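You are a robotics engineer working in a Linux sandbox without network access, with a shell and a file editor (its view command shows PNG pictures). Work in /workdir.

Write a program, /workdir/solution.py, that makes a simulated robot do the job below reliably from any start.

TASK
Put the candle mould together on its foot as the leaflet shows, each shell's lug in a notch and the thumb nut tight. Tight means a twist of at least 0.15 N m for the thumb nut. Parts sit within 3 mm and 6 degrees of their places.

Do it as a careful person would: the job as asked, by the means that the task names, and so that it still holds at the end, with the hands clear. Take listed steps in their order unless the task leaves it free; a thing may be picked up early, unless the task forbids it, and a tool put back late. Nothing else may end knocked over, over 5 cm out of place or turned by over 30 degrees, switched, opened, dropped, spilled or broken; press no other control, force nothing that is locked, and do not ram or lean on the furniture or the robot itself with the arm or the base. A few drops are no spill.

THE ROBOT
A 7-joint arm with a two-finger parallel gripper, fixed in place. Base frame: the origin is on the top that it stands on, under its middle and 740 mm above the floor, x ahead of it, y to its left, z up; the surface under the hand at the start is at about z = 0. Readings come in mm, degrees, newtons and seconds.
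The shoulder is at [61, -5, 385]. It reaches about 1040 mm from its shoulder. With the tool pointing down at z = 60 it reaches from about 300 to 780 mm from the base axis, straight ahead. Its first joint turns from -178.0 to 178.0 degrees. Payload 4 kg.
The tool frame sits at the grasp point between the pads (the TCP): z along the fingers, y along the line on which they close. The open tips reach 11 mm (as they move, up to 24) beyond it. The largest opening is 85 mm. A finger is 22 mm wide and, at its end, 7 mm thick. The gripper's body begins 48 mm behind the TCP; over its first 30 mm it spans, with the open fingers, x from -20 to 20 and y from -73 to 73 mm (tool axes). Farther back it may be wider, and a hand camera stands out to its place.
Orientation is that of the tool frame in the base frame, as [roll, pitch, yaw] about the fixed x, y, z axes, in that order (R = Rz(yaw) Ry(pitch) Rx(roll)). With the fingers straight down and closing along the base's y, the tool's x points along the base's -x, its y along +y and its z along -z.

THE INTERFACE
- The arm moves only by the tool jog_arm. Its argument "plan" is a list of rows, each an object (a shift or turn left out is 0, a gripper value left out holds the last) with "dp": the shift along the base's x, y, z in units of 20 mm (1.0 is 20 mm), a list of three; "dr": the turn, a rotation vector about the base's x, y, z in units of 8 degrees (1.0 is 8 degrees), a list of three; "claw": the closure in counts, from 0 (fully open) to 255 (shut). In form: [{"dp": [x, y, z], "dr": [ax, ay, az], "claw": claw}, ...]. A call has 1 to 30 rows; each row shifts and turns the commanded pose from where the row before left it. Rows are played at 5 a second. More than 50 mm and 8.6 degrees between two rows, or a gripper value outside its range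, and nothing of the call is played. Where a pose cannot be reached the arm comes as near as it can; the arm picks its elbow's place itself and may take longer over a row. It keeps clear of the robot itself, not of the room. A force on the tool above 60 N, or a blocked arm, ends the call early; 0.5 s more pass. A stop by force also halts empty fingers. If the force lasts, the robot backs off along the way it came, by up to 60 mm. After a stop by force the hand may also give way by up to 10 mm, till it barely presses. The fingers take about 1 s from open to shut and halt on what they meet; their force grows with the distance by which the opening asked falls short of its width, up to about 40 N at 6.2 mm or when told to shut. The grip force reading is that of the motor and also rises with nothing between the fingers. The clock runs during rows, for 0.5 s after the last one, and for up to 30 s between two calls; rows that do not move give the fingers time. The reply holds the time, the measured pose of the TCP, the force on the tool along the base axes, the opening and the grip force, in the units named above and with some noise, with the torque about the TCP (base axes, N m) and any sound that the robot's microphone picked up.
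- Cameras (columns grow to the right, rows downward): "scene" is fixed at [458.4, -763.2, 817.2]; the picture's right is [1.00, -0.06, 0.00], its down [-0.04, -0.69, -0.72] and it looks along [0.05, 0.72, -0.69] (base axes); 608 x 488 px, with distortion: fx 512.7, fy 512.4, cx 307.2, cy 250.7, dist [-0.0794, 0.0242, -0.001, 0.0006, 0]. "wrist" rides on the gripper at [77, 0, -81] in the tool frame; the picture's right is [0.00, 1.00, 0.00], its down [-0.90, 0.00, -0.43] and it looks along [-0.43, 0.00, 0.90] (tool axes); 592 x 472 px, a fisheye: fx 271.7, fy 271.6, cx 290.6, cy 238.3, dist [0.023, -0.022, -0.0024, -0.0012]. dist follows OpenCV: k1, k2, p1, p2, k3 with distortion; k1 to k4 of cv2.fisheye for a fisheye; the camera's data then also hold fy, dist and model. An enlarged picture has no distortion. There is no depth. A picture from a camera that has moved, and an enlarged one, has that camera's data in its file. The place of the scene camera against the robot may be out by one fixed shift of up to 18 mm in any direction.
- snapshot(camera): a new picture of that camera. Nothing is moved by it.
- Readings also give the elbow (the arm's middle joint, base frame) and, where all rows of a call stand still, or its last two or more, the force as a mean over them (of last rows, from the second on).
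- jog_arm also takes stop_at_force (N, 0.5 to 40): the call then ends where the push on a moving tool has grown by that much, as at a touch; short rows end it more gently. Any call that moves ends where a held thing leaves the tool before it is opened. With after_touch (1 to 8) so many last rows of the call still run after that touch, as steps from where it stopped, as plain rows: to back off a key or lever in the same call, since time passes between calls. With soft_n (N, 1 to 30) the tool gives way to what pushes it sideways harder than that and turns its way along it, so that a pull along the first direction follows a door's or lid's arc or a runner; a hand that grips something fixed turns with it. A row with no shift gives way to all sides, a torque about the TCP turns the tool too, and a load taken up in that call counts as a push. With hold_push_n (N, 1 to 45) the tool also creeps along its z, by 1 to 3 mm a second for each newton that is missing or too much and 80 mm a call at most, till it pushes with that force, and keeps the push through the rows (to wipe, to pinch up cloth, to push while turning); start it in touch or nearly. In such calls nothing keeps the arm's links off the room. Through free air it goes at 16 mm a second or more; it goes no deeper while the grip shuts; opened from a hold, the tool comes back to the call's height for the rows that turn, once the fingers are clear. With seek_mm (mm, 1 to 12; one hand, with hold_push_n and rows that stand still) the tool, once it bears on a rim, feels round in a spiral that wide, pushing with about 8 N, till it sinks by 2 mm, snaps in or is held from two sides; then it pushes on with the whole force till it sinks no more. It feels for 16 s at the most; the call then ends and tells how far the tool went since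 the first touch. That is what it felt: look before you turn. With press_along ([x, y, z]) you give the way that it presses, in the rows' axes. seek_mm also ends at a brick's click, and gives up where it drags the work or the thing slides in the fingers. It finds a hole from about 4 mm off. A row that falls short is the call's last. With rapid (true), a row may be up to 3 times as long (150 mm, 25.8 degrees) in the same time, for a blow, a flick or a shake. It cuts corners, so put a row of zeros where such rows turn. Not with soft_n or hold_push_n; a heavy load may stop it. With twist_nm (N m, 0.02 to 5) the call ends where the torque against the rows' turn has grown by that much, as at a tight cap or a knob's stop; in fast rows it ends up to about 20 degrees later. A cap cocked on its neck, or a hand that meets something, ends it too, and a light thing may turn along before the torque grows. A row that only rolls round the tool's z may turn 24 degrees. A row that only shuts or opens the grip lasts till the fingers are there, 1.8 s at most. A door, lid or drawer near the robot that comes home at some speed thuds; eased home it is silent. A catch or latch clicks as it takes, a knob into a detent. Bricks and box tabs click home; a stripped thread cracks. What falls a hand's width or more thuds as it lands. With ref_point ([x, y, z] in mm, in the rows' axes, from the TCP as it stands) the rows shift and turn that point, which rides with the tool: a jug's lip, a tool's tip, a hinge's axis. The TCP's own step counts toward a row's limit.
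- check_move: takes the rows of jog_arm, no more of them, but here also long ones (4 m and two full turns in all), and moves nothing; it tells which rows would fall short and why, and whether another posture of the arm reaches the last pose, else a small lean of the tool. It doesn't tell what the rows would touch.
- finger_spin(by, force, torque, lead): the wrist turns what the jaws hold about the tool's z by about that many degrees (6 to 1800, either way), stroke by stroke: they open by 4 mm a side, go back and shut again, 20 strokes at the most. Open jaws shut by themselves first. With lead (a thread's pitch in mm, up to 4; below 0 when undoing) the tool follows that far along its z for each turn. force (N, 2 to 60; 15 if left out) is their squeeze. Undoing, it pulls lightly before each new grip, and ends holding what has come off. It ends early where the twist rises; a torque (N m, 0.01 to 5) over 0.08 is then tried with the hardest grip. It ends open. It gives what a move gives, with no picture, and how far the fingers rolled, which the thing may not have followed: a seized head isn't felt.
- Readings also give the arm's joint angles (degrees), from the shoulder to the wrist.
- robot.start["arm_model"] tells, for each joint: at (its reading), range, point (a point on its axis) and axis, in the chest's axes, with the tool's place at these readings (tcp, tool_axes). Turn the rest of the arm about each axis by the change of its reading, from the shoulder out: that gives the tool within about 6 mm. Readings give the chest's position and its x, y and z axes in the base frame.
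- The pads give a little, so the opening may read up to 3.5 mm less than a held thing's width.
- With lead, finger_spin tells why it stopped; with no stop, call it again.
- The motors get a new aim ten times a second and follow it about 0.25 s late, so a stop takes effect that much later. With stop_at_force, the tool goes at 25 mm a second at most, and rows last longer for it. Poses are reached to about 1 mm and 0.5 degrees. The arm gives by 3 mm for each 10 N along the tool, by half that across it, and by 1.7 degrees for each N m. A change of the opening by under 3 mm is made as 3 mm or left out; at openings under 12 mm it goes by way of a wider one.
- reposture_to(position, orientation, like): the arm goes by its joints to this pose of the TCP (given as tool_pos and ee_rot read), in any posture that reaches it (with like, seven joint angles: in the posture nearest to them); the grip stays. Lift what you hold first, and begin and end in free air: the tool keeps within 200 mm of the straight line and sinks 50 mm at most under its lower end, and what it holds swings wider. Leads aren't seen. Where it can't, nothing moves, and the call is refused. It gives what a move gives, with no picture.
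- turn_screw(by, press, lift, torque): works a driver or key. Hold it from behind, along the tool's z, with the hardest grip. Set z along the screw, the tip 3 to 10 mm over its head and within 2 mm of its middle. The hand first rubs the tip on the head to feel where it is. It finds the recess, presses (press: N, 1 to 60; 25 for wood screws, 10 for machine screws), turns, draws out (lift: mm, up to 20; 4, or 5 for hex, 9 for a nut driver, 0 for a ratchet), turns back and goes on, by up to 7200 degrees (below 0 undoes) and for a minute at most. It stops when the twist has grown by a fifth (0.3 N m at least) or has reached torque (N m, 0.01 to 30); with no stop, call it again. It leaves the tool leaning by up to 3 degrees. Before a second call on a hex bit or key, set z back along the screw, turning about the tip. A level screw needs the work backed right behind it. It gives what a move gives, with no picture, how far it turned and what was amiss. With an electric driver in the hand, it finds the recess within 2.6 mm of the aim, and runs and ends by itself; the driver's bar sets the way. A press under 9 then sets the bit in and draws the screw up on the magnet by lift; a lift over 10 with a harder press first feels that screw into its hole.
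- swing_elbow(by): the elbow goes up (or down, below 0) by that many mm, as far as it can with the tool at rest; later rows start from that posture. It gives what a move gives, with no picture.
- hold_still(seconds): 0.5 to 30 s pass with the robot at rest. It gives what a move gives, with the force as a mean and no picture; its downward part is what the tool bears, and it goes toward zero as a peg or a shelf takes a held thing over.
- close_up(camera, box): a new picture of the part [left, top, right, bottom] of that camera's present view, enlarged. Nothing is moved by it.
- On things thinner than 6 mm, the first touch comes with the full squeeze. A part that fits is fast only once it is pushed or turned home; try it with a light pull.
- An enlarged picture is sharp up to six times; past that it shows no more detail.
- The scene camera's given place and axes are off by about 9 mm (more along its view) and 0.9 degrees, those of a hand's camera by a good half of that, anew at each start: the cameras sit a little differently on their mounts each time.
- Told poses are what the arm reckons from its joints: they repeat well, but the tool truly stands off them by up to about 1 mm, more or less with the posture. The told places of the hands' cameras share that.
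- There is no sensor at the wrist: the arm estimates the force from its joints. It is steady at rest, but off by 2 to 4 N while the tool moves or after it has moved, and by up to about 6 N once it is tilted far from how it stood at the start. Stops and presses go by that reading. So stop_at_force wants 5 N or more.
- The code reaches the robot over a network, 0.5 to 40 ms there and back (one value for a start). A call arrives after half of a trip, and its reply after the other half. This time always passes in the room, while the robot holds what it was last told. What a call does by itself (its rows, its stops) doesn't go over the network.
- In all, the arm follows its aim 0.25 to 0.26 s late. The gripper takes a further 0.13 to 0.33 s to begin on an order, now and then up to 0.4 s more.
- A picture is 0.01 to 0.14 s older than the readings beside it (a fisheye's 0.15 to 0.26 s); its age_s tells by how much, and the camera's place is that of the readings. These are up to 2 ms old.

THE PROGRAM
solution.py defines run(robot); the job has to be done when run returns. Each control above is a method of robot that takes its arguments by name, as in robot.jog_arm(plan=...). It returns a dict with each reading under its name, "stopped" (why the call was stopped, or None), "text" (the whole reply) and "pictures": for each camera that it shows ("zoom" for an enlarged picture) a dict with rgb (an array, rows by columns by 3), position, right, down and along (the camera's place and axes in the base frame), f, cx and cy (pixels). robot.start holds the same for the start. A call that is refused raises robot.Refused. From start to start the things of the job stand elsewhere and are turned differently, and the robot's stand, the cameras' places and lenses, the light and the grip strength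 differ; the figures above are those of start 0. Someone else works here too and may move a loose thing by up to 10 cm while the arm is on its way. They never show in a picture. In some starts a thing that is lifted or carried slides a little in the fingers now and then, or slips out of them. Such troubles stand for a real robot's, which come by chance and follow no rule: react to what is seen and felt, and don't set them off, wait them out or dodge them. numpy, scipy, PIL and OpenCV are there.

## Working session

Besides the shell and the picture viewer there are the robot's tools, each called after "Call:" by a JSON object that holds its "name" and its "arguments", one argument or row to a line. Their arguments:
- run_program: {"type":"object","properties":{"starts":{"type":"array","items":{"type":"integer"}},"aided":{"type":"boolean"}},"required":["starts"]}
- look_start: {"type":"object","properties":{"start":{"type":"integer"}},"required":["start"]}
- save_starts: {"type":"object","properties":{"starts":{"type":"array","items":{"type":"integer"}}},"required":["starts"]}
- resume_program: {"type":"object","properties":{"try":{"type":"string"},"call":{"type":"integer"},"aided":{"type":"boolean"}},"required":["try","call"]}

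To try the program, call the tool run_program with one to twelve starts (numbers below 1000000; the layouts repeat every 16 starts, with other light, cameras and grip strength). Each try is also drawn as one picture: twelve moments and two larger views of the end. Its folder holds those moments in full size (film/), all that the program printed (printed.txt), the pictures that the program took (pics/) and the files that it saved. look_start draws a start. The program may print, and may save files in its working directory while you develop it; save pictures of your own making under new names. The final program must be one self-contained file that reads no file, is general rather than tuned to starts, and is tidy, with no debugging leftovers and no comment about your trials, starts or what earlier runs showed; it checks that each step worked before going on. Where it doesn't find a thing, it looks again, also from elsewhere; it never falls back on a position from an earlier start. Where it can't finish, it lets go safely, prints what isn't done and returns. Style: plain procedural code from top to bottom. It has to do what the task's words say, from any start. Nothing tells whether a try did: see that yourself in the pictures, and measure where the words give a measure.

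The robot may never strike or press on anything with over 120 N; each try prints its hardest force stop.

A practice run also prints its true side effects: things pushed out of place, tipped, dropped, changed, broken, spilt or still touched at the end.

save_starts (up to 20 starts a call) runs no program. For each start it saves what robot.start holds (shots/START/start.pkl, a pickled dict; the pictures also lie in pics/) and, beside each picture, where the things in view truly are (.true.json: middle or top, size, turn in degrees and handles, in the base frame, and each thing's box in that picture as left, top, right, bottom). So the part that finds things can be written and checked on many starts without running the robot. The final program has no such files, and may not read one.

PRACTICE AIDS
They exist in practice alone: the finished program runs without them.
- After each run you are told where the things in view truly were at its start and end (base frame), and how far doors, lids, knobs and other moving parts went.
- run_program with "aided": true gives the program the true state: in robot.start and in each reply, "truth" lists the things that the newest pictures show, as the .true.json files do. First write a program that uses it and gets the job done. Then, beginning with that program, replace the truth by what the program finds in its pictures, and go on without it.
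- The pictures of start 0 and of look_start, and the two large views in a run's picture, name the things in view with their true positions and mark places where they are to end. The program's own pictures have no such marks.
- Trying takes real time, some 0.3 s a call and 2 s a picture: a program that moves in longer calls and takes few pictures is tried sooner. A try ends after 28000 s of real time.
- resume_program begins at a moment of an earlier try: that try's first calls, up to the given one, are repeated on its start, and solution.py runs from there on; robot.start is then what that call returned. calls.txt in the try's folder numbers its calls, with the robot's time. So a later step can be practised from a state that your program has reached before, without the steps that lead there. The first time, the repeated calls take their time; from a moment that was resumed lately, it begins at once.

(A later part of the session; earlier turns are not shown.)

```bash
cd /workdir && cat src/j_map.py src/k_find.py
```

```text
# ---------------------------------------------------------------- the table seen from above

STEP = 4.0
GROUND = np.stack(np.meshgrid(np.arange(-320, 1000, STEP), np.arange(-760, 760, STEP), [0.0]), -1)[:, :, 0]

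# Middle and half width of the hue, then the ranges of saturation and of brightness.
COLOURS = {"bluish": (199, 25, 0.12, 0.6, 0.2, 9), "table": (199, 12, 0.15, 0.5, 0.15, 9),
           "white": (0, 180, 0, 0.15, 0.5, 9), "dark": (0, 180, 0, 0.2, 0.08, 0.42), "wood": (37, 10, 0.2, 0.7, 0.3, 9),
           "cloth": (336, 20, 0.2, 0.9, 0.2, 9), "plug": (7, 10, 0.5, 1, 0.25, 9), "blue band": (224, 15, 0.42, 1, 0.1, 9),
           "yellow band": (53, 12, 0.3, 1, 0.3, 9), "collar": (120, 36, 0.25, 1, 0.12, 9),
           "wick bar": (23, 8, 0.35, 1, 0.2, 9), "thumb nut": (47, 15, 0.35, 1, 0.15, 9)}
TABLE_TINT = np.array([0.82, 1.04, 1.14])


def coloured(view, colour):
    """Which pixels have that colour; "odd" asks for sharp edges and for all that is neither table nor tray."""
    if colour == "odd":
        across, down = slopes(view, 1.0)
        busy = cv2.dilate(np.clip(np.sqrt((across ** 2 + down ** 2).sum(2)) - 0.7, 0, 1), np.ones((3, 3)))
        return np.maximum(busy, 1 - coloured(view, "table") - coloured(view, "white"))
    balanced = cv2.GaussianBlur(view["rgb"], (0, 0), 0.7) * np.float32(STATE["balance"] / 255)
    hue, purity, value = cv2.split(cv2.cvtColor(balanced, cv2.COLOR_RGB2HSV))
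    middle, half, *bounds = COLOURS[colour]
    return ((np.abs(wrapped(hue - middle)) <= half) & (purity >= bounds[0]) & (purity <= bounds[1])
            & (value >= bounds[2]) & (value <= bounds[3])).astype(np.float32)


def balance_colours(views):
    """Takes out the camera's colour cast by the table's known tint."""
    pixels = np.vstack([view["rgb"][coloured(view, "bluish") > 0] for view in views]).astype(np.float32)
    if len(pixels):
        STATE["balance"] = TABLE_TINT / np.median(pixels / pixels.mean(1, keepdims=True), 0)


def colour_share(views, colour, points):
    """The share of the points that have that colour, in the view where it is greatest."""
    shares = [0.0]
    for view in views:
        pixels = to_pixels(view, carry(inverse(camera_of(view)), points))
        columns, rows = np.round(pixels[in_frame(view, pixels)]).astype(int).T
        shares.append(coloured(view, colour)[rows, columns].sum() / len(points))
    return float(max(shares))


def cell_of(points):
    return (np.asarray(points)[..., :2] - GROUND[0, 0, :2]) / STEP


def hull_points(body, margin):
    """Corners of a block or a post, grown by a margin."""
    if "radius" in body:
        angle = np.linspace(-np.pi, np.pi, 13) / (2 if body["cut"] else 1)
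        rim = np.c_[np.cos(angle), np.sin(angle)] * (body["radius"] + margin) - [margin * body["cut"], 0]
        local = np.vstack([np.c_[rim, np.full(13, height)] for height in body["span"]])
    else:
        local = body["middle"] + (body["half"] + margin) * (2 * np.indices((2, 2, 2)).reshape(3, -1).T - 1)
    return carry(inverse(body["back"]), local)


def ground_pixels(view):
    """Where the view shows each cell of the table's plane, and how sharply."""
    local = carry(inverse(camera_of(view)), GROUND)
    pixels = to_pixels(view, local).astype(np.float32)
    sharpness = np.clip(camera_of(view)[2, 3] / np.linalg.norm(local, axis=-1), 0, 1) ** 3
    return pixels, (in_frame(view, pixels) * sharpness).astype(np.float32)


def ground_layer(view, colour):
    """The view's pixels of a colour as they lie in the table's plane."""
    return cv2.remap(cv2.GaussianBlur(coloured(view, colour), (0, 0), 1.0), ground_pixels(view)[0], None, cv2.INTER_LINEAR)


def open_ground(view, margin):
    """How well the view sees each cell of the table's plane past the fingers and the known bodies."""
    eye = camera_of(view)[:3, 3]
    weight = ground_pixels(view)[1]
    hulls = [hull_points(block(view["hand"] @ place, -half, half, 0), margin) for place, half in hand_boxes(view["width"])[:12]]
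    hulls += [hull_points(body, margin) for body in obstacles() if body["name"] not in ("table", "unknown", "cloth")]
    for points in hulls:
        scale = eye[2] / np.maximum(eye[2] - points[:, 2:], 5.0)
        cv2.fillConvexPoly(weight, cv2.convexHull(np.round(cell_of(eye + (points - eye) * scale)).astype(np.int32)), 0)
    if "leaflet" in STATE["places"]:
        weight *= STATE["top"]
    if STATE["clutter"]:
        weight *= cv2.dilate(cv2.blur(ground_layer(view, "cloth"), (3, 3)), np.ones((7, 7))) < 0.7
    return weight


def at_height(view, layer, height):
    """A layer of the table's plane as it lies in a plane that much higher."""
    eye = camera_of(view)[:3, 3]
    scale = eye[2] / max(eye[2] - height, 20)
    return cv2.warpAffine(layer, np.c_[scale * np.eye(2), (1 - scale) * cell_of(eye)], layer.shape[::-1],
                          flags=cv2.INTER_LINEAR | cv2.WARP_INVERSE_MAP)


def shares_of(views, margin, colour, heights, unseen=0.0):
    """For each height and cell, the share of the views that show the colour at that height over the cell."""
    total = np.full((len(heights),) + GROUND.shape[:2], 0.1, np.float32)
    seen = total * unseen
    for view in views:
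        weight = open_ground(view, margin)
        layer = weight * ground_layer(view, colour)
        seen += np.array([at_height(view, layer, height) for height in heights])
        total += np.array([at_height(view, weight, height) for height in heights])
    return seen / total


def peaks_of(score, apart, count):
    """Rows and columns of a layer's highest peaks."""
    rows, columns = np.nonzero((score == ndimage.maximum_filter(score, int(2 * apart / STEP) + 1)) & (score > 0))
    return [(rows[k], columns[k]) for k in np.argsort(-score[rows, columns])[:count]]


def map_table(views):
    """Notes how far the table's top reaches."""
    blue = cv2.erode((shares_of(views, 15, "table", [0])[0] > 0.5).astype(np.uint8), np.ones((5, 5)))
    labels, _ = ndimage.label(blue)
    large = np.bincount(labels.ravel())[labels] > 200
    top = np.zeros(blue.shape, np.uint8)
    if (blue & large).any():
        cv2.fillConvexPoly(top, cv2.convexHull(cv2.findNonZero(blue & large)), 1)
    STATE["top"] = cv2.dilate(top, np.ones((5, 5))) > 0


def patch(half_x, half_y, y=0.0, rim=1000.0):
    """Points that fill a rectangle, or only a rim of it."""
    points = np.stack(np.meshgrid(np.arange(-half_x, half_x + 1, 2.0), np.arange(-half_y, half_y + 1, 2.0), [0]), -1).reshape(-1, 3)
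    return points[(np.abs(points[:, :2]) > [half_x - rim, half_y - rim]).any(1)] + [0, y, 0]


# What large things look like from above: colour, height, weight and where, and the turn after which they repeat.
PATTERNS = {
    "leaflet": ([(colour, z, weight, patch(206, 4, 0.53 * z - 96)) for z in (14, 130, 250)
                 for colour, weight in (("white", 0.2), ("table", -0.5))]
                + [("table", 0, 0.3, patch(210, 8, -108)),
                   ("table", 0, 0.3, patch(232, 50, -46)[np.abs(patch(232, 50)[:, 0]) > 214])], 360),
    "foot": ([("dark", 13, 1.0, patch(54, 54, rim=24)), ("dark", 13, -1.0, patch(80, 80, rim=18))], 90),
    "tray": ([("white", 5, 0.7, patch(96, 92, rim=50)), ("table", 0, 0.3, patch(124, 120, rim=14)),
              ("white", 5, -0.5, patch(124, 120, rim=14))], 90),
}


def pattern_spots(kind, views, count):
    """The likeliest poses of a large thing, each with how well the colours agree."""
    marks, period = PATTERNS[kind]
    layers = [shares_of(views, 10, colour, [height], 0.3)[0] for colour, height, _, _ in marks]
    turns = np.arange(0, period, 3.0)
    best, which = np.full(GROUND.shape[:2], -9.0), np.zeros(GROUND.shape[:2])
    for turn in turns:
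        score = 0
        for layer, (_, _, weight, points) in zip(layers, marks):
            cells = np.round(carry(rot_z(turn), points)[:, :2] / STEP).astype(int)
            half = np.abs(cells).max()
            kernel = np.zeros((2 * half + 1, 2 * half + 1), np.float32)
            np.add.at(kernel, (half + cells[:, 1], half + cells[:, 0]), weight / len(cells))
            score = score + cv2.filter2D(layer, -1, kernel)
        best, which = np.maximum(best, score), np.where(score > best, turn, which)
    return [(shift(*GROUND[cell]) @ rot_z(which[cell]), best[cell]) for cell in peaks_of(best * STATE["top"], 80, count)]


def map_cloth(views):
    """Notes the room that cloth on the table takes up, as a field of distances to it."""
    STATE["clutter"] = []
    solid = shares_of(views, 6, "cloth", np.arange(4, 124, 8)).T > 0.65
    solid &= ndimage.binary_opening(solid[..., :3].any(-1) & STATE["top"].T, np.ones((5, 5)))[..., None]
    if solid.sum() > 300:
        solid = np.maximum.accumulate(solid[..., ::-1], -1)[..., ::-1]
        cells = np.argwhere(solid.any(-1))
        (x0, y0), (x1, y1) = cells.min(0), cells.max(0) + 1
        room = np.pad(~solid[x0:x1, y0:y1], ((10, 10), (10, 10), (0, 5)), constant_values=True)
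        cell = np.array([STEP, STEP, 8.0])
        STATE["clutter"] = [{"name": "cloth", "back": inverse(shift(*GROUND[y0, x0] + [-10, -10, 0.5] * cell)), "cell": cell,
                             "field": ndimage.distance_transform_edt(room, cell), "margin": 4.0}]


def part_spots(name, views, count):
    """The likeliest places on the table for a part that none of the known things accounts for."""
    if "shell" in name:
        score = shares_of(views, 5, "odd", (5, 55, 105), 0.2).sum(0)
    else:
        score = shares_of(views, 5, name, [SHAPES[name]["middle"][2] + 4])[0]
        score += shares_of(views, 5, "odd", [12])[0] * (0.5 if name == "thumb nut" else 0.02)
    size = min(SHAPES[name]["reach"], 25)
    score = cv2.GaussianBlur(score * STATE["top"], (0, 0), 0.85 * size / STEP)
    trace(name, "spots", [(GROUND[cell][:2], score[cell]) for cell in peaks_of(score, size, count)])
    return [GROUND[cell] for cell in peaks_of(score, size, count) if score[cell] > 0.03]


# ---------------------------------------------------------------- finding the things

def survey(attempt):
    """Pictures of all the table from high above; each attempt takes them from other places."""
    here = hand_pose()
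    move_to(shift(z=max(min(390 - here[2, 3], 200), 0)) @ here, 200)
    around = own_stand() + [table_top(300)] if "leaflet" not in STATE["places"] else obstacles()
    views = []
    bearings = np.linspace(75, -110, 6) + (0, 18, -18)[attempt % 3]
    for bearing in bearings if heading(here[:3, 3]) > -20 else bearings[::-1]:
        over = rot_z(bearing) @ shift((470, 580, 400)[attempt % 3], 0, 390)
        joints = postures(np.array([over @ rot_z(side) @ DOWN @ shift(x=-77) for side in (90, -90)]))[1]
        joints = joints[arm_clearance(joints, around) > 0]
        if len(joints) and travel(joints[np.argmin(strain(joints) + distance(joints, joints_now()))], around):
            views.append(snapshot())
    return views


def find_large(kind, views, least):
    """Poses of the large things of a kind whose colours agree at least that well, the best first."""
    spots = pattern_spots(kind, views, 3)
    trace(kind, [(pose[:2, 3], heading(pose[:3, 0]), likeness) for pose, likeness in spots])
    return [shift(z=STATE["level"]) @ pose for pose, likeness in spots if likeness > least]


def find_leaflet(views):
    """Notes how far the table reaches and where the leaflet stands on it."""
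    STATE["places"].pop("leaflet", None)
    map_table(views)
    for pose in find_large("leaflet", views, 0.45)[:1]:
        STATE["places"]["leaflet"] = pose


def measure_tray(name, spot):
    """Notes the pose of a tray near a spot, if there is one, and the round pegs on it."""
    views = []
    for _ in range(2):
        views += closer_view(spot[:3, 3], 130, views)
    starts = [fit for turn in (0, 90) for fit in best_shifts(TRAY, spot @ rot_z(turn), views, 12, count=5)]
    fits = [refine(TRAY, start, views, (3, 3, 0.1, 0.01, 0.01, 2), 2.0, finest=0.5) for start, _ in starts]
    rim, disc = patch(103, 98, rim=1.5) + [0, 0, 9], patch(13, 13, rim=4) + [0, 0, 8]
    tray, score = best_of((pose, score + colour_share(views, "wood", carry(pose, rim))) for pose, score in fits)
    trace(name, score, tray[:3, 3], heading(tray[:3, 0]))
    if score > 0.6:
        STATE["places"][name] = tray
        for turn in (0, 90, 180, 270):
            peg = tray @ rot_z(turn) @ shift(50, 50, 5)
            trace("  peg", colour_share(views, "wood", carry(peg, disc)))
            if colour_share(views, "wood", carry(peg, disc)) > 0.6:
                STATE["places"][f"peg {turn} of {name}"] = peg


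def sunk(name, pose):
    """How far a part in that pose would reach into the table."""
    return STATE["level"] - carry(pose, SHAPES[name]["edges"][:, :3])[:, 2].min()


def inspect(name, spot):
    """Looks closely at a spot from two sides; gives the pose of the part there, or None if it is not there."""
    shape, views = SHAPES[name], []
    for _ in range(2):
        views += closer_view(np.r_[spot[:2], shape["middle"][2]], shape["reach"] + 30, views)
    blockers = blockers_for(name, spot)
    ring = [spot] + [spot + 26 * rot_z(turn)[:3, 0] for turn in range(0, 360, 60) if "shell" in name]
    rests = PARTS[name]["rests"] + ((20, 40) if "shell" not in name else ())
    best = None, 0.38
    for rest, spots in [(0, [spot])] + [(rest, ring) for rest in rests if rest or len(ring) > 1]:
        starts = [pose for middle in spots for pose in rest_poses(name, middle, rest, 15 if rest in (0, 95.4, -90) else 20)]
        level = best_fit(shape, starts, views, (4, 4, 1.5, 0.1, 0.1, 8), 18, blockers)
        loose, score = refine(shape, level[0], views, (3, 3, 3, 10, 10, 10), 3.0, blockers, finest=0.3)
        trace("inspect", name, spot[:2], rest, len(spots), level[1], level[0][:3, 3], heading(level[0][:3, 0]), "loose", score, lean(loose))
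        fits = [level, (loose, score - 0.08)]
        best = best_of([best] + [(pose, share - 0.08 * max(sunk(name, pose) - 2, 0)) for pose, share in fits])
        if best[1] > (0.5 if "shell" in name else 0.62):
            break
    return best[0]


def find_part(name, views):
    """Notes where a part lies; tells whether it was at any of the places that the views suggest."""
    for spot in part_spots(name, views, 4):
        STATE["tag"] = name + " %.0f %.0f" % tuple(spot[:2])
        pose = inspect(name, spot)
        if pose is not None:
            STATE["places"][name] = pose
            return True
    return False


def views_round(spot):
    """Two wide pictures of the table round a spot."""
    views = []
    for _ in range(2):
        if go_to_look(np.r_[spot[:2], 0], (340, 400), (10, 25), np.arange(0, 360, 30), 12.0, views, True):
            views.append(snapshot())
    return views


def search(name):
    """Looks for a part, first round where it was last seen and then all over the table."""
    if name in STATE["lost"] and find_part(name, views_round(carry(STATE["lost"][name], SHAPES[name]["middle"]))):
        return True
    return any(find_part(name, survey(attempt)) for attempt in (1, 2, 0))


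def find_missing(needed):
    """Looks for the parts that have been lost from sight; tells whether the needed one is known then."""
    for name in PARTS:
        if name not in STATE["places"] and (name == needed or name not in STATE["absent"]) and not search(name):
            STATE["absent"].add(name)
    return needed in STATE["places"]


def find_foot_again():
    """Looks for the foot once it has been moved; tells whether it was found."""
    places = STATE["places"]
    old = places["foot"]
    get_clear()
    for attempt in range(4):
        mould = {name: places.pop(name) for name in ["foot"] + STATE["fitted"]}
        spots, views = find_large("foot", survey(attempt) if attempt else views_round(old[:3, 3]), 0.3)[:1], []
        for spot in spots * 2:
            views += closer_view(spot[:3, 3] + [0, 0, 70], 100, views)
        places.update(mould)
        for spot in spots:
            turn = wrapped(heading(spot[:3, 0]) - heading(old[:3, 0]), 90)
            fits = []
            for angle in (turn, turn - np.copysign(90, turn)):
                move_foot(shift(*spot[:2, 3], old[2, 3]) @ rot_z(heading(old[:3, 0]) + angle))
                score = measure_foot(views)
                fits.append((places["foot"], score * (1 - abs(angle) / 1200)))
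            pose, score = best_of(fits)
            move_foot(pose if score else old)
            if score:
                return True
    return False


def learn_scene():
    """Finds what is on the table; tells whether the foot is among it."""
    places, views = STATE["places"], []
    for attempt in (0, 0, 1, 2):
        STATE["tag"] = "survey"
        views = survey(attempt) + (views if attempt else [])
        balance_colours(views)
        find_leaflet(views)
        STATE["tag"] = "cal"
        if ("leaflet" in places or attempt == 2) and any(calibrate(foot) for foot in find_large("foot", views, 0.35)):
            break
    else:
        return False
    find_leaflet(views)
    map_cloth(views)
    STATE["tag"] = "tray"
    for number, spot in enumerate(find_large("tray", views, 0.5)):
        measure_tray(f"tray {number}", spot)
    for name in sorted(PARTS, key=lambda name: ("shell" in name) + 2 * (name == "thumb nut")):
        find_part(name, views)
    return True
```

```bash
cd /workdir && cat src/h_plan.py
```

```text
# ---------------------------------------------------------------- planning grasps

def bodies(name, pose):
    """A thing as simple obstacles."""
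    margin = 0.3 if name in STATE["fitted"] else 3.0
    if name == "foot":
        return [block(pose, (-58, -58, 0), (58, 58, 13.6), 2, name), post(pose, 31, 0, SOCKET_TOP, 0.5, name),
                post(pose, 2.5, 0, ROD_TIP, 3, name)]
    if name == "wick bar":
        return [block(pose, (-36, -9, 0), (36, 9, 9), margin, name)]
    if name in PARTS:
        return [post(pose, *step, margin, name, SHAPES[name]["half"]) for step in PARTS[name]["hull"]]
    if name == "leaflet":
        return [block(pose @ shift(y=-96) @ rot_x(-28), (-210, -2, 0), (210, 4, 302), 12, name),
                block(pose, (-210, -96, 0), (210, 96, 4), 4, name)]
    if "peg" in name:
        return [post(pose, 19, 0, 8, 1.5, name)]
    return [block(pose, (-105, -100, 0), (105, 100, 5), -0.5, "table")] + [block(pose, *rim, 1, name) for rim in TRAY_RIMS]


def obstacles(*left_out):
    """All that is in the way; while a part or the foot is missing, that is all the room just over the table."""
    left_out += STATE["held"][:1] if STATE["held"] else ()
    found = STATE["clutter"] + [body for name, pose in STATE["places"].items() if name not in left_out
                                for body in bodies(name, pose)]
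    if STATE["cramped"]:
        found = [dict(body, margin=-12 if body["name"] == "cloth" else min(body["margin"], 0.3 * body["margin"])) for body in found]
    found += own_stand() + [table_top(STATE["level"] - 0.5)]
    if set(SHAPES) - set(STATE["places"]) - STATE["absent"]:
        found.append(dict(table_top(118 if "foot" in STATE["places"] else ROD_TIP + 5), name="unknown"))
    return found


def floor_at(spot):
    """Height of the table, the tray or the foot's plate under a spot."""
    tops = [(name == "foot" and (np.abs(local) < 57).all()) * 13.6 + (name.startswith("tray") and (np.abs(local) < (103, 98)).all()) * 5
            for name, pose in STATE["places"].items() for local in [carry(inverse(pose), spot)[:2]]]
    return STATE["level"] + max(tops)


def rest_poses(name, spot, rest, step=15):
    """The poses, all round, in which a part lies at that angle with its middle over a spot."""
    shape = SHAPES[name]
    pose = rot_x(rest) if name == "wick bar" else rot_y(rest)
    middle = carry(pose, shape["middle"])
    pose = shift(-middle[0], -middle[1], -carry(pose, shape["edges"][:, :3])[:, 2].min()) @ pose
    span = 180 if name == "wick bar" else 360 if "shell" in name or rest % 180 else 1
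    return [shift(spot[0], spot[1], floor_at(spot)) @ rot_z(turn) @ pose for turn in range(0, span, step)]


def twins(name, pose):
    """The poses in which the part looks the same as in this one, as far as they matter for a grasp."""
    step = 360 if "shell" in name else 180 if name == "wick bar" else 15
    if name == "wick bar" and abs(pose[2, 2]) < 0.5:
        return np.array([pose @ flip @ rot_z(angle) for flip in (np.eye(4), shift(z=9) @ rot_x(180)) for angle in (0, 180)])
    if step == 15 and abs(pose[2, 2]) < 0.5:
        pose, step = pose @ rot_z(heading(pose[2])), 180
    return np.array([pose @ rot_z(angle) for angle in range(0, 360, step)])


def pad_drop(tilt):
    """How far a pad's lowest corner lies under the point at which it grips."""
    return 11 * abs(np.sin(np.radians(tilt))) + 9 * abs(np.cos(np.radians(tilt)))


def grasp_pose(height, tilt, width, turn=0.0, aside=(0, 0)):
    """Tool pose in a part's frame that grips at that height and that far beside its axis, 9 mm from the pads' tips."""
    return shift(*aside, height) @ rot_z(turn) @ rot_y(tilt) @ DOWN @ shift(z=9 - tip_reach(width - 2))


def make_grasp(name, height, tilt, width=None, turn=0.0, aside=(0, 0), cost=0.0, final=False, frame=np.eye(4)):
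    """A way to hold a part; final marks one with which it may be fitted."""
    width = width or PARTS[name]["width"]
    slant = wrapped(tilt, 180) if abs(tilt) > 90 else tilt
    return {"tool": frame @ grasp_pose(height, tilt, width, turn, aside), "tilt": tilt, "width": width,
            "open": min(width + (10 if STATE["cramped"] else 16), 85),
            "shut": max(width - (16 if name == "plug" else 10), 0),
            "final": final, "slack": 0.0, "cost": cost + abs(slant) / 30 + 1.5 * (slant < 0)}


def spare_grasps(name):
    """Further ways to hold a part, good only for taking it out of a cramped place."""
    radius, _, top = SHAPES[name]["high"]
    make, found = partial(make_grasp, name, cost=3), []
    for tilt in (0, 15, 30, 45, -15, -30):
        drop = pad_drop(tilt)
        if "shell" in name:
            for (height, width), (turn, way) in product(((18, 45.9), (57, 51.8), (90, 45.9)), ((0, 1), (180, -1))):
                found += [make(height, way * (90 + tilt), width, turn, (2.5 + drop, 0)),
                          make(height, -way * (90 + tilt), width, turn, (-2, 0))]
        elif name == "wick bar":
            found += [make(2.2 + drop, tilt, aside=(along, 0)) for along in (-22, 22)]
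            found.append(make(drop - 3, tilt, top, frame=shift(z=top / 2) @ rot_x(90)))
        else:
            found += [make(min(top - 7.5, 16) + drop, tilt), make(0.6 * top, 90 + tilt, aside=(3, 0))]
        if "band" in name and abs(tilt) <= 15:
            found += [make(5 + drop, tilt, 6.5, aside=(0, side * (radius - 3.3))) for side in (1, -1)]
        if 180 in PARTS[name]["rests"]:
            depth, width = (7, 57) if name == "collar" else (11, 2 * radius)
            found.append(make(depth - drop, 180 + tilt, width))
        if name == "thumb nut":
            found.append(make(drop - 9, tilt, top, turn=90, frame=shift(z=top / 2) @ rot_y(90)))
    return found


def grasps(name):
    """Ways to hold a part, the plainest first."""
    radius, _, top = SHAPES[name]["high"]
    make, found = partial(make_grasp, name), spare_grasps(name) if STATE["cramped"] else []
    for tilt in (0, 15, 30, 45, 58, 64, 70, -15, -25, -35):
        height = PARTS[name]["grip"] + pad_drop(tilt)
        found.append(make(height, tilt, final=name != "thumb nut" or tilt == 0))
        if "shell" in name:
            found.append(make(height, tilt, turn=180, final=True))
        if name == "wick bar":
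            found.append(make(height, tilt, 72, 90, cost=2, final=True))
        if name == "wick bar" and tilt >= 45:
            found.append(make(height, tilt, 72, 90, (0, pad_drop(tilt - 90) - 6.8), cost=3))
        if 180 in PARTS[name]["rests"]:
            found.append(make(top - 2.5 - pad_drop(tilt), 180 + tilt, 2 * radius))
    if "shell" in name:
        found.append(make(99, 90, turn=180, final=name == "first shell"))
        for turn, way in ((0, 1), (180, -1)):
            found.append(make(PARTS[name]["grip"] + 9, 0, turn=turn, aside=(7, 0), cost=0.3, final=True))
            for tilt in (70, 90, 110, 125):
                found += [make(97, way * tilt, turn=turn, aside=(2.5 + pad_drop(tilt - 90), 0)),
                          make(97, -way * tilt, turn=turn, aside=(2, 0))]
            for tilt, side in product((25, 45, 60, -25), (1, -1)):
                found.append(make(100, tilt, 44.7, turn + 18 * side, (3.5, 0.6 * side), cost=3))
    return sorted(found, key=lambda grasp: grasp["cost"])


def seat_poses(name):
    """The poses in which a part may end."""
    seat = STATE["places"]["foot"] @ shift(z=PARTS[name]["seat"])
    if name == "first shell":
        return np.array([seat, seat @ rot_z(180)])
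    if name == "second shell":
        taken = STATE["places"]["first shell"][:3, 0] @ seat[:3, 0] > 0
        return np.array([seat @ rot_z(180 if taken else 0)])
    return twins(name, seat)


def from_rod(pose):
    """How far a pose lies beside the foot's rod."""
    return float(np.linalg.norm(pose[:2, 3] - STATE["places"]["foot"][:2, 3]))


def lifting_stops(hand, sideways=False, part=None):
    """Shifts that lead from a grasp out into free air: upwards, first sideways, or to take a part off the rod."""
    back = -hand[:3, 2] * [1, 1, 0]
    rise = max(135 - hand[2, 3], 55)
    if part is not None and from_rod(part) < 20:
        return np.array([[0, 0, 0], [0, 0, 10], [0, 0, 28], [0, 0, max(ROD_TIP + 20 - part[2, 3], 55)]])
    if sideways:
        return np.array([[0, 0, 0], [0, 0, 10], 90 * unit(back) + [0, 0, 22], 110 * unit(back) + [0, 0, rise]])
    return np.array([[0, 0, 0], [0, 0, 10], [0, 0, 28], 60 * back + [0, 0, rise]])


def fitting_stops(name, seat, hand):
    """Shifts from a part's seat: where it is let go, lined up, over the rod, and two from which to look."""
    part = PARTS[name]
    out = 4 * seat[:3, 0] if "shell" in name else np.zeros(3)
    above = ROD_TIP + 8 - part["seat"]
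    stops = [[0, 0, 7.5 if name == "plug" else 0], out + [0, 0, part["entry"] - part["seat"]], out + [0, 0, above]]
    tip = carry(STATE["places"]["foot"], [0, 0, ROD_TIP])
    for side in (45, -45):
        look = tip - carry(hand, [35, side, 120])
        stops.append([look[0], look[1], max(look[2], above + 4)])
    return np.array(stops, float)


def open_ways(hands, parts, stops, hand_groups, part_groups, around):
    """Postures in which the hand and the part can run through the stops.

    Gives for each the index of its pose, its joints at the last stop and its cost.
    """
    ground = [body for body in around if body["name"] == "table"]
    rest = [body for body in around if body["name"] != "table"]
    index = np.flatnonzero(clearance(shifted(hands, stops[:, 0]), hand_groups, ground, 1.0) >= 0)
    gaps = np.full(len(hands), 10.0)
    for leg in range(stops.shape[1] - 1):
        way = stops[:, leg + 1] - stops[:, leg]
        for share in np.linspace(0, 1, 2 + int(np.linalg.norm(way, axis=1).max() / 12))[min(leg, 1):]:
            offsets = (stops[:, leg] + share * way)[index]
            gaps[index] = np.minimum(gaps[index], clearance(shifted(hands[index], offsets), hand_groups, rest, 10.0))
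            if part_groups and leg > 1:
                gaps[index] = np.minimum(gaps[index], 2 + clearance(shifted(parts[index], offsets), part_groups, rest))
            index = index[gaps[index] >= 0]
    if not len(index):
        return index, np.zeros((0, 7)), np.zeros(0)
    which, joints = postures(shifted(hands[index], stops[index, 0]))
    index, cost = index[which], np.zeros(len(which))
    for leg in range(stops.shape[1]):
        if len(index):
            joints = follow(joints, shifted(hands[index], stops[index, leg]), 5)
            good = joint_room(joints) > 2
            good[good] = arm_clearance(joints[good], around) > 0
            index, joints, cost = index[good], joints[good], np.maximum(cost[good], strain(joints[good]))
    return index, joints, cost + (10 - gaps[index]) / 4


def grasp_points(name, grasp, on_foot):
    """Points of the open hand and the shut pads; on the foot, the pads on a shell may brush the other one."""
    pads = [] if on_foot and "shell" in name else hand_points(grasp["width"])[0:6:5]
    return [(points, radius - grasp["slack"]) for points, radius in hand_points(grasp["open"]) + pads]


def picking_ways(name, poses, grasp):
    """Ways to take the part from, or set it down in, any of these poses."""
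    hands = poses @ grasp["tool"]
    styles = [(k, sideways) for k, hand in enumerate(hands) for sideways in (False, True)
              if hand[2, 2] < 0.05 and (not sideways or hand[2, 2] > -0.92)]
    if not styles:
        return []
    index = np.array([k for k, _ in styles])
    stops = np.array([lifting_stops(hands[k], sideways, poses[k]) for k, sideways in styles])
    on_foot = from_rod(poses[0]) < 20
    part_groups = [] if on_foot else [(SHAPES[name]["edges"][::8, :3], 0.0)]
    found = open_ways(hands[index], poses[index], stops, grasp_points(name, grasp, on_foot), part_groups, obstacles(name))
    return [{"part": poses[index[k]], "stops": stops[k], "joints": joints, "cost": cost + styles[k][1]}
            for k, joints, cost in zip(*found)]


def fitting_ways(name, grasp):
    """Ways to bring the part to its seat on the foot."""
    seats = seat_poses(name)
    hands = seats @ grasp["tool"]
    stops = np.array([fitting_stops(name, seat, hand) for seat, hand in zip(seats, hands)])
    found = open_ways(hands, seats, stops, grasp_points(name, grasp, True), [], obstacles(name))
    return [{"part": seats[k], "stops": stops[k], "joints": joints, "cost": cost} for k, joints, cost in zip(*found)]


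def best_pair(picks, drops):
    """The cheapest pick and drop that go together, and their cost."""
    starts, ends = (np.array([way["joints"] for way in ways]) for ways in (picks, drops))
    cost = (np.array([way["cost"] for way in picks])[:, None] + np.array([way["cost"] for way in drops])
            + distance(starts, joints_now())[:, None] + distance(starts[:, None], ends[None]))
    first, second = np.unravel_index(cost.argmin(), cost.shape)
    return cost[first, second], picks[first], drops[second]


def free_spots(name):
    """Places on the bare table with much room round them, within easy reach."""
    cells = GROUND[::5, ::5][cv2.erode(STATE["top"].astype(np.uint8), np.ones((45, 45)))[::5, ::5] > 0]
    cells = cells[(np.abs(np.hypot(cells[:, 0], cells[:, 1]) - 500) < 130) & (cells[:, 0] > 0)]
    around = [body for body in obstacles(name) if body["name"] != "table"]
    room = np.min([gap_to(body, cells + [0, 0, height]) for body in around for height in (5, 70)], 0)
    room[[floor_at(cell) > STATE["level"] for cell in cells]] -= 20
    worth = np.minimum(room, 110) - np.linalg.norm(cells[:, :2] - hand_pose()[:2, 3], axis=1) / 15
    spots = []
    while len(spots) < 4 and room.max(initial=0) > 45:
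        spots.append(cells[np.where(room > 45, worth, -np.inf).argmax()])
        room[np.linalg.norm(cells - spots[-1], axis=1) < 120] = 0
    return spots


def laying_poses(name, rest):
    """Poses on free spots in which a part may be left at that angle; on its side, it must be possible to right it."""
    families = [twins(name, shift(z=0.7) @ pose) for spot in free_spots(name) for pose in rest_poses(name, spot, rest, 30)]
    poses = np.array([pose for family in families for pose in family]).reshape(-1, 4, 4)
    if rest % 180 and families:
        righting = [grasp for grasp in grasps(name) if abs(grasp["tilt"]) in (45, 58, 64, 90)]
        good = {way["part"].tobytes() for grasp in righting for way in picking_ways(name, poses, grasp) if way["cost"] < 4}
        poses = np.array([pose for family in families if any(twin.tobytes() in good for twin in family) for pose in family])
    return poses.reshape(-1, 4, 4)


def best_plan(name, rest=None):
    """The best way to take a part and fit it, or to lay it down at that angle; None if there is none."""
    poses = None if rest is None else laying_poses(name, rest)
    best = None
    for grasp in grasps(name):
        if (rest is None and not grasp["final"]) or (best and best["cost"] < grasp["cost"] + 3):
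            continue
        picks = picking_ways(name, twins(name, STATE["places"][name]), grasp)
        drops = picks and (fitting_ways(name, grasp) if rest is None else picking_ways(name, poses, grasp))
        if drops:
            cost, pick, drop = best_pair(picks, drops)
            if not best or cost + grasp["cost"] < best["cost"]:
                best = {"cost": cost + grasp["cost"], "grasp": grasp, "pick": pick, "drop": drop, "rest": rest}
    return best


def next_plan(name, due=True):
    """A plan that fits a part which is due or, failing that, one that lays it down where it is easier to take."""
    rests = [rest for rest in PARTS[name]["rests"] if abs(rest) < lean(STATE["places"][name]) + 20]
    return next(filter(None, (best_plan(name, rest) for rest in [None] * due + rests)), None)


def helps_to_move(others, name):
    """Whether there would be a plan for a part if these others were gone."""
    places = STATE["places"]
    STATE["places"] = dict(places, **{other: shift(z=-500) for other in others})
    plan = next_plan(name)
    STATE["places"] = places
    return plan is not None


def plan_for_room(name):
    """A loose part that is in this one's way, and a plan that lays it down elsewhere."""
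    places = STATE["places"]
    apart = {other: np.linalg.norm(places[other][:3, 3] - places[name][:3, 3])
             for other in PARTS if other != name and other in places and other not in STATE["fitted"]}
    near = sorted((other for other in apart if apart[other] < 250), key=apart.get)
    if near and helps_to_move(near, name):
        for other in sorted(near, key=lambda other: not helps_to_move([other], name)):
            plan = next_plan(other, False)
            if plan:
                return other, plan
    return name, None


def plan_for(name):
    """The part to move next for this one's sake, and the plan; narrow margins are the last resort."""
    for cramped in (False, True):
        STATE["cramped"] = cramped
        plan = next_plan(name)
        moved, plan = (name, plan) if plan else plan_for_room(name)
        if plan:
            break
    return moved, plan


def move_foot(pose):
    """Notes a new pose for the foot, and so for all that is fitted on it."""
    change = pose @ inverse(STATE["places"]["foot"])
    for name in ["foot"] + STATE["fitted"]:
        STATE["places"][name] = change @ STATE["places"][name]


def foot_is_handy(name):
    """Whether the part that is due can be fitted, and the nut turned, with the foot where it stands."""
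    hands = seat_poses("thumb nut") @ grasps("thumb nut")[0]["tool"]
    return (clearance(hands, hand_points(45), obstacles("foot", *PARTS)).min() > 0
            and all(any(fitting_ways(part, grasp) for grasp in grasps(part) if grasp["final"])
                    for part in (name, "thumb nut")))


def handy_shifts(name):
    """Short free ways along the table that take the foot to where it is handy, the best first."""
    foot = STATE["places"]["foot"]
    around = [body for body in obstacles("foot", *STATE["fitted"]) if body["name"] != "table"]
    plate = patch(58, 58, rim=1)[::3] + [0, 0, 6]
    ways = [span * rot_z(bearing)[:3, 0] for span in (45, 75, 105, 140) for bearing in range(0, 360, 30)]
    for way in sorted(ways, key=lambda way: abs(np.linalg.norm(foot[:3, 3] + way) - 400) + 0.7 * np.linalg.norm(way)):
        path = shifted(np.tile(foot, (8, 1, 1)), np.linspace(way / 8, way, 8))
        columns, rows = np.round(cell_of(carry(path[-1], 1.3 * plate))).astype(int).T
        if STATE["top"][rows, columns].all() and clearance(path, [(plate, 0.0)], around).min() >= 0:
            move_foot(path[-1])
            handy = foot_is_handy(name)
            move_foot(foot)
            if handy:
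                yield way


def plan_for_foot(name):
    """A grasp of the foot's socket, its stops and posture, and a way to a handy place along the closing line."""
    middle, groups = shift(*STATE["places"]["foot"][:3, 3]), hand_points(80)
    for way in handy_shifts(name):
        hands = np.array([middle @ grasp_pose(17 + pad_drop(tilt), tilt, 62, heading(way) + turn)
                          for tilt in (50, 58, 64, 70) for turn in (80, 90, 100, -80, -90, -100)])
        stops = np.array([lifting_stops(hand) for hand in hands])
        index, joints, cost = open_ways(hands, hands, stops, groups, [], obstacles())
        onward = np.concatenate([stops[:, :1], stops + way], 1)
        free = np.isin(index, open_ways(hands, hands, onward, groups, [], obstacles("foot", *STATE["fitted"]))[0])
        if free.any():
            best = np.argmin(np.where(free, cost + distance(joints, joints_now()), np.inf))
            return hands[index[best]], stops[index[best]], joints[best], way
    return None


def order_shells():
    """Names the two shells so that they go in with the least trouble."""
    places, costs = STATE["places"], []
    pair = places["first shell"], places["second shell"]
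    for order in (pair, pair[::-1]):
        places["first shell"], places["second shell"] = order
        first = best_plan("first shell")
        places["first shell"] = first["drop"]["part"] if first else seat_poses("first shell")[0]
        STATE["fitted"].append("first shell")
        costs.append(sum(plan["cost"] if plan else 30 for plan in (first, best_plan("second shell"))))
        STATE["fitted"].pop()
    places["first shell"], places["second shell"] = pair if costs[0] <= costs[1] else pair[::-1]
```

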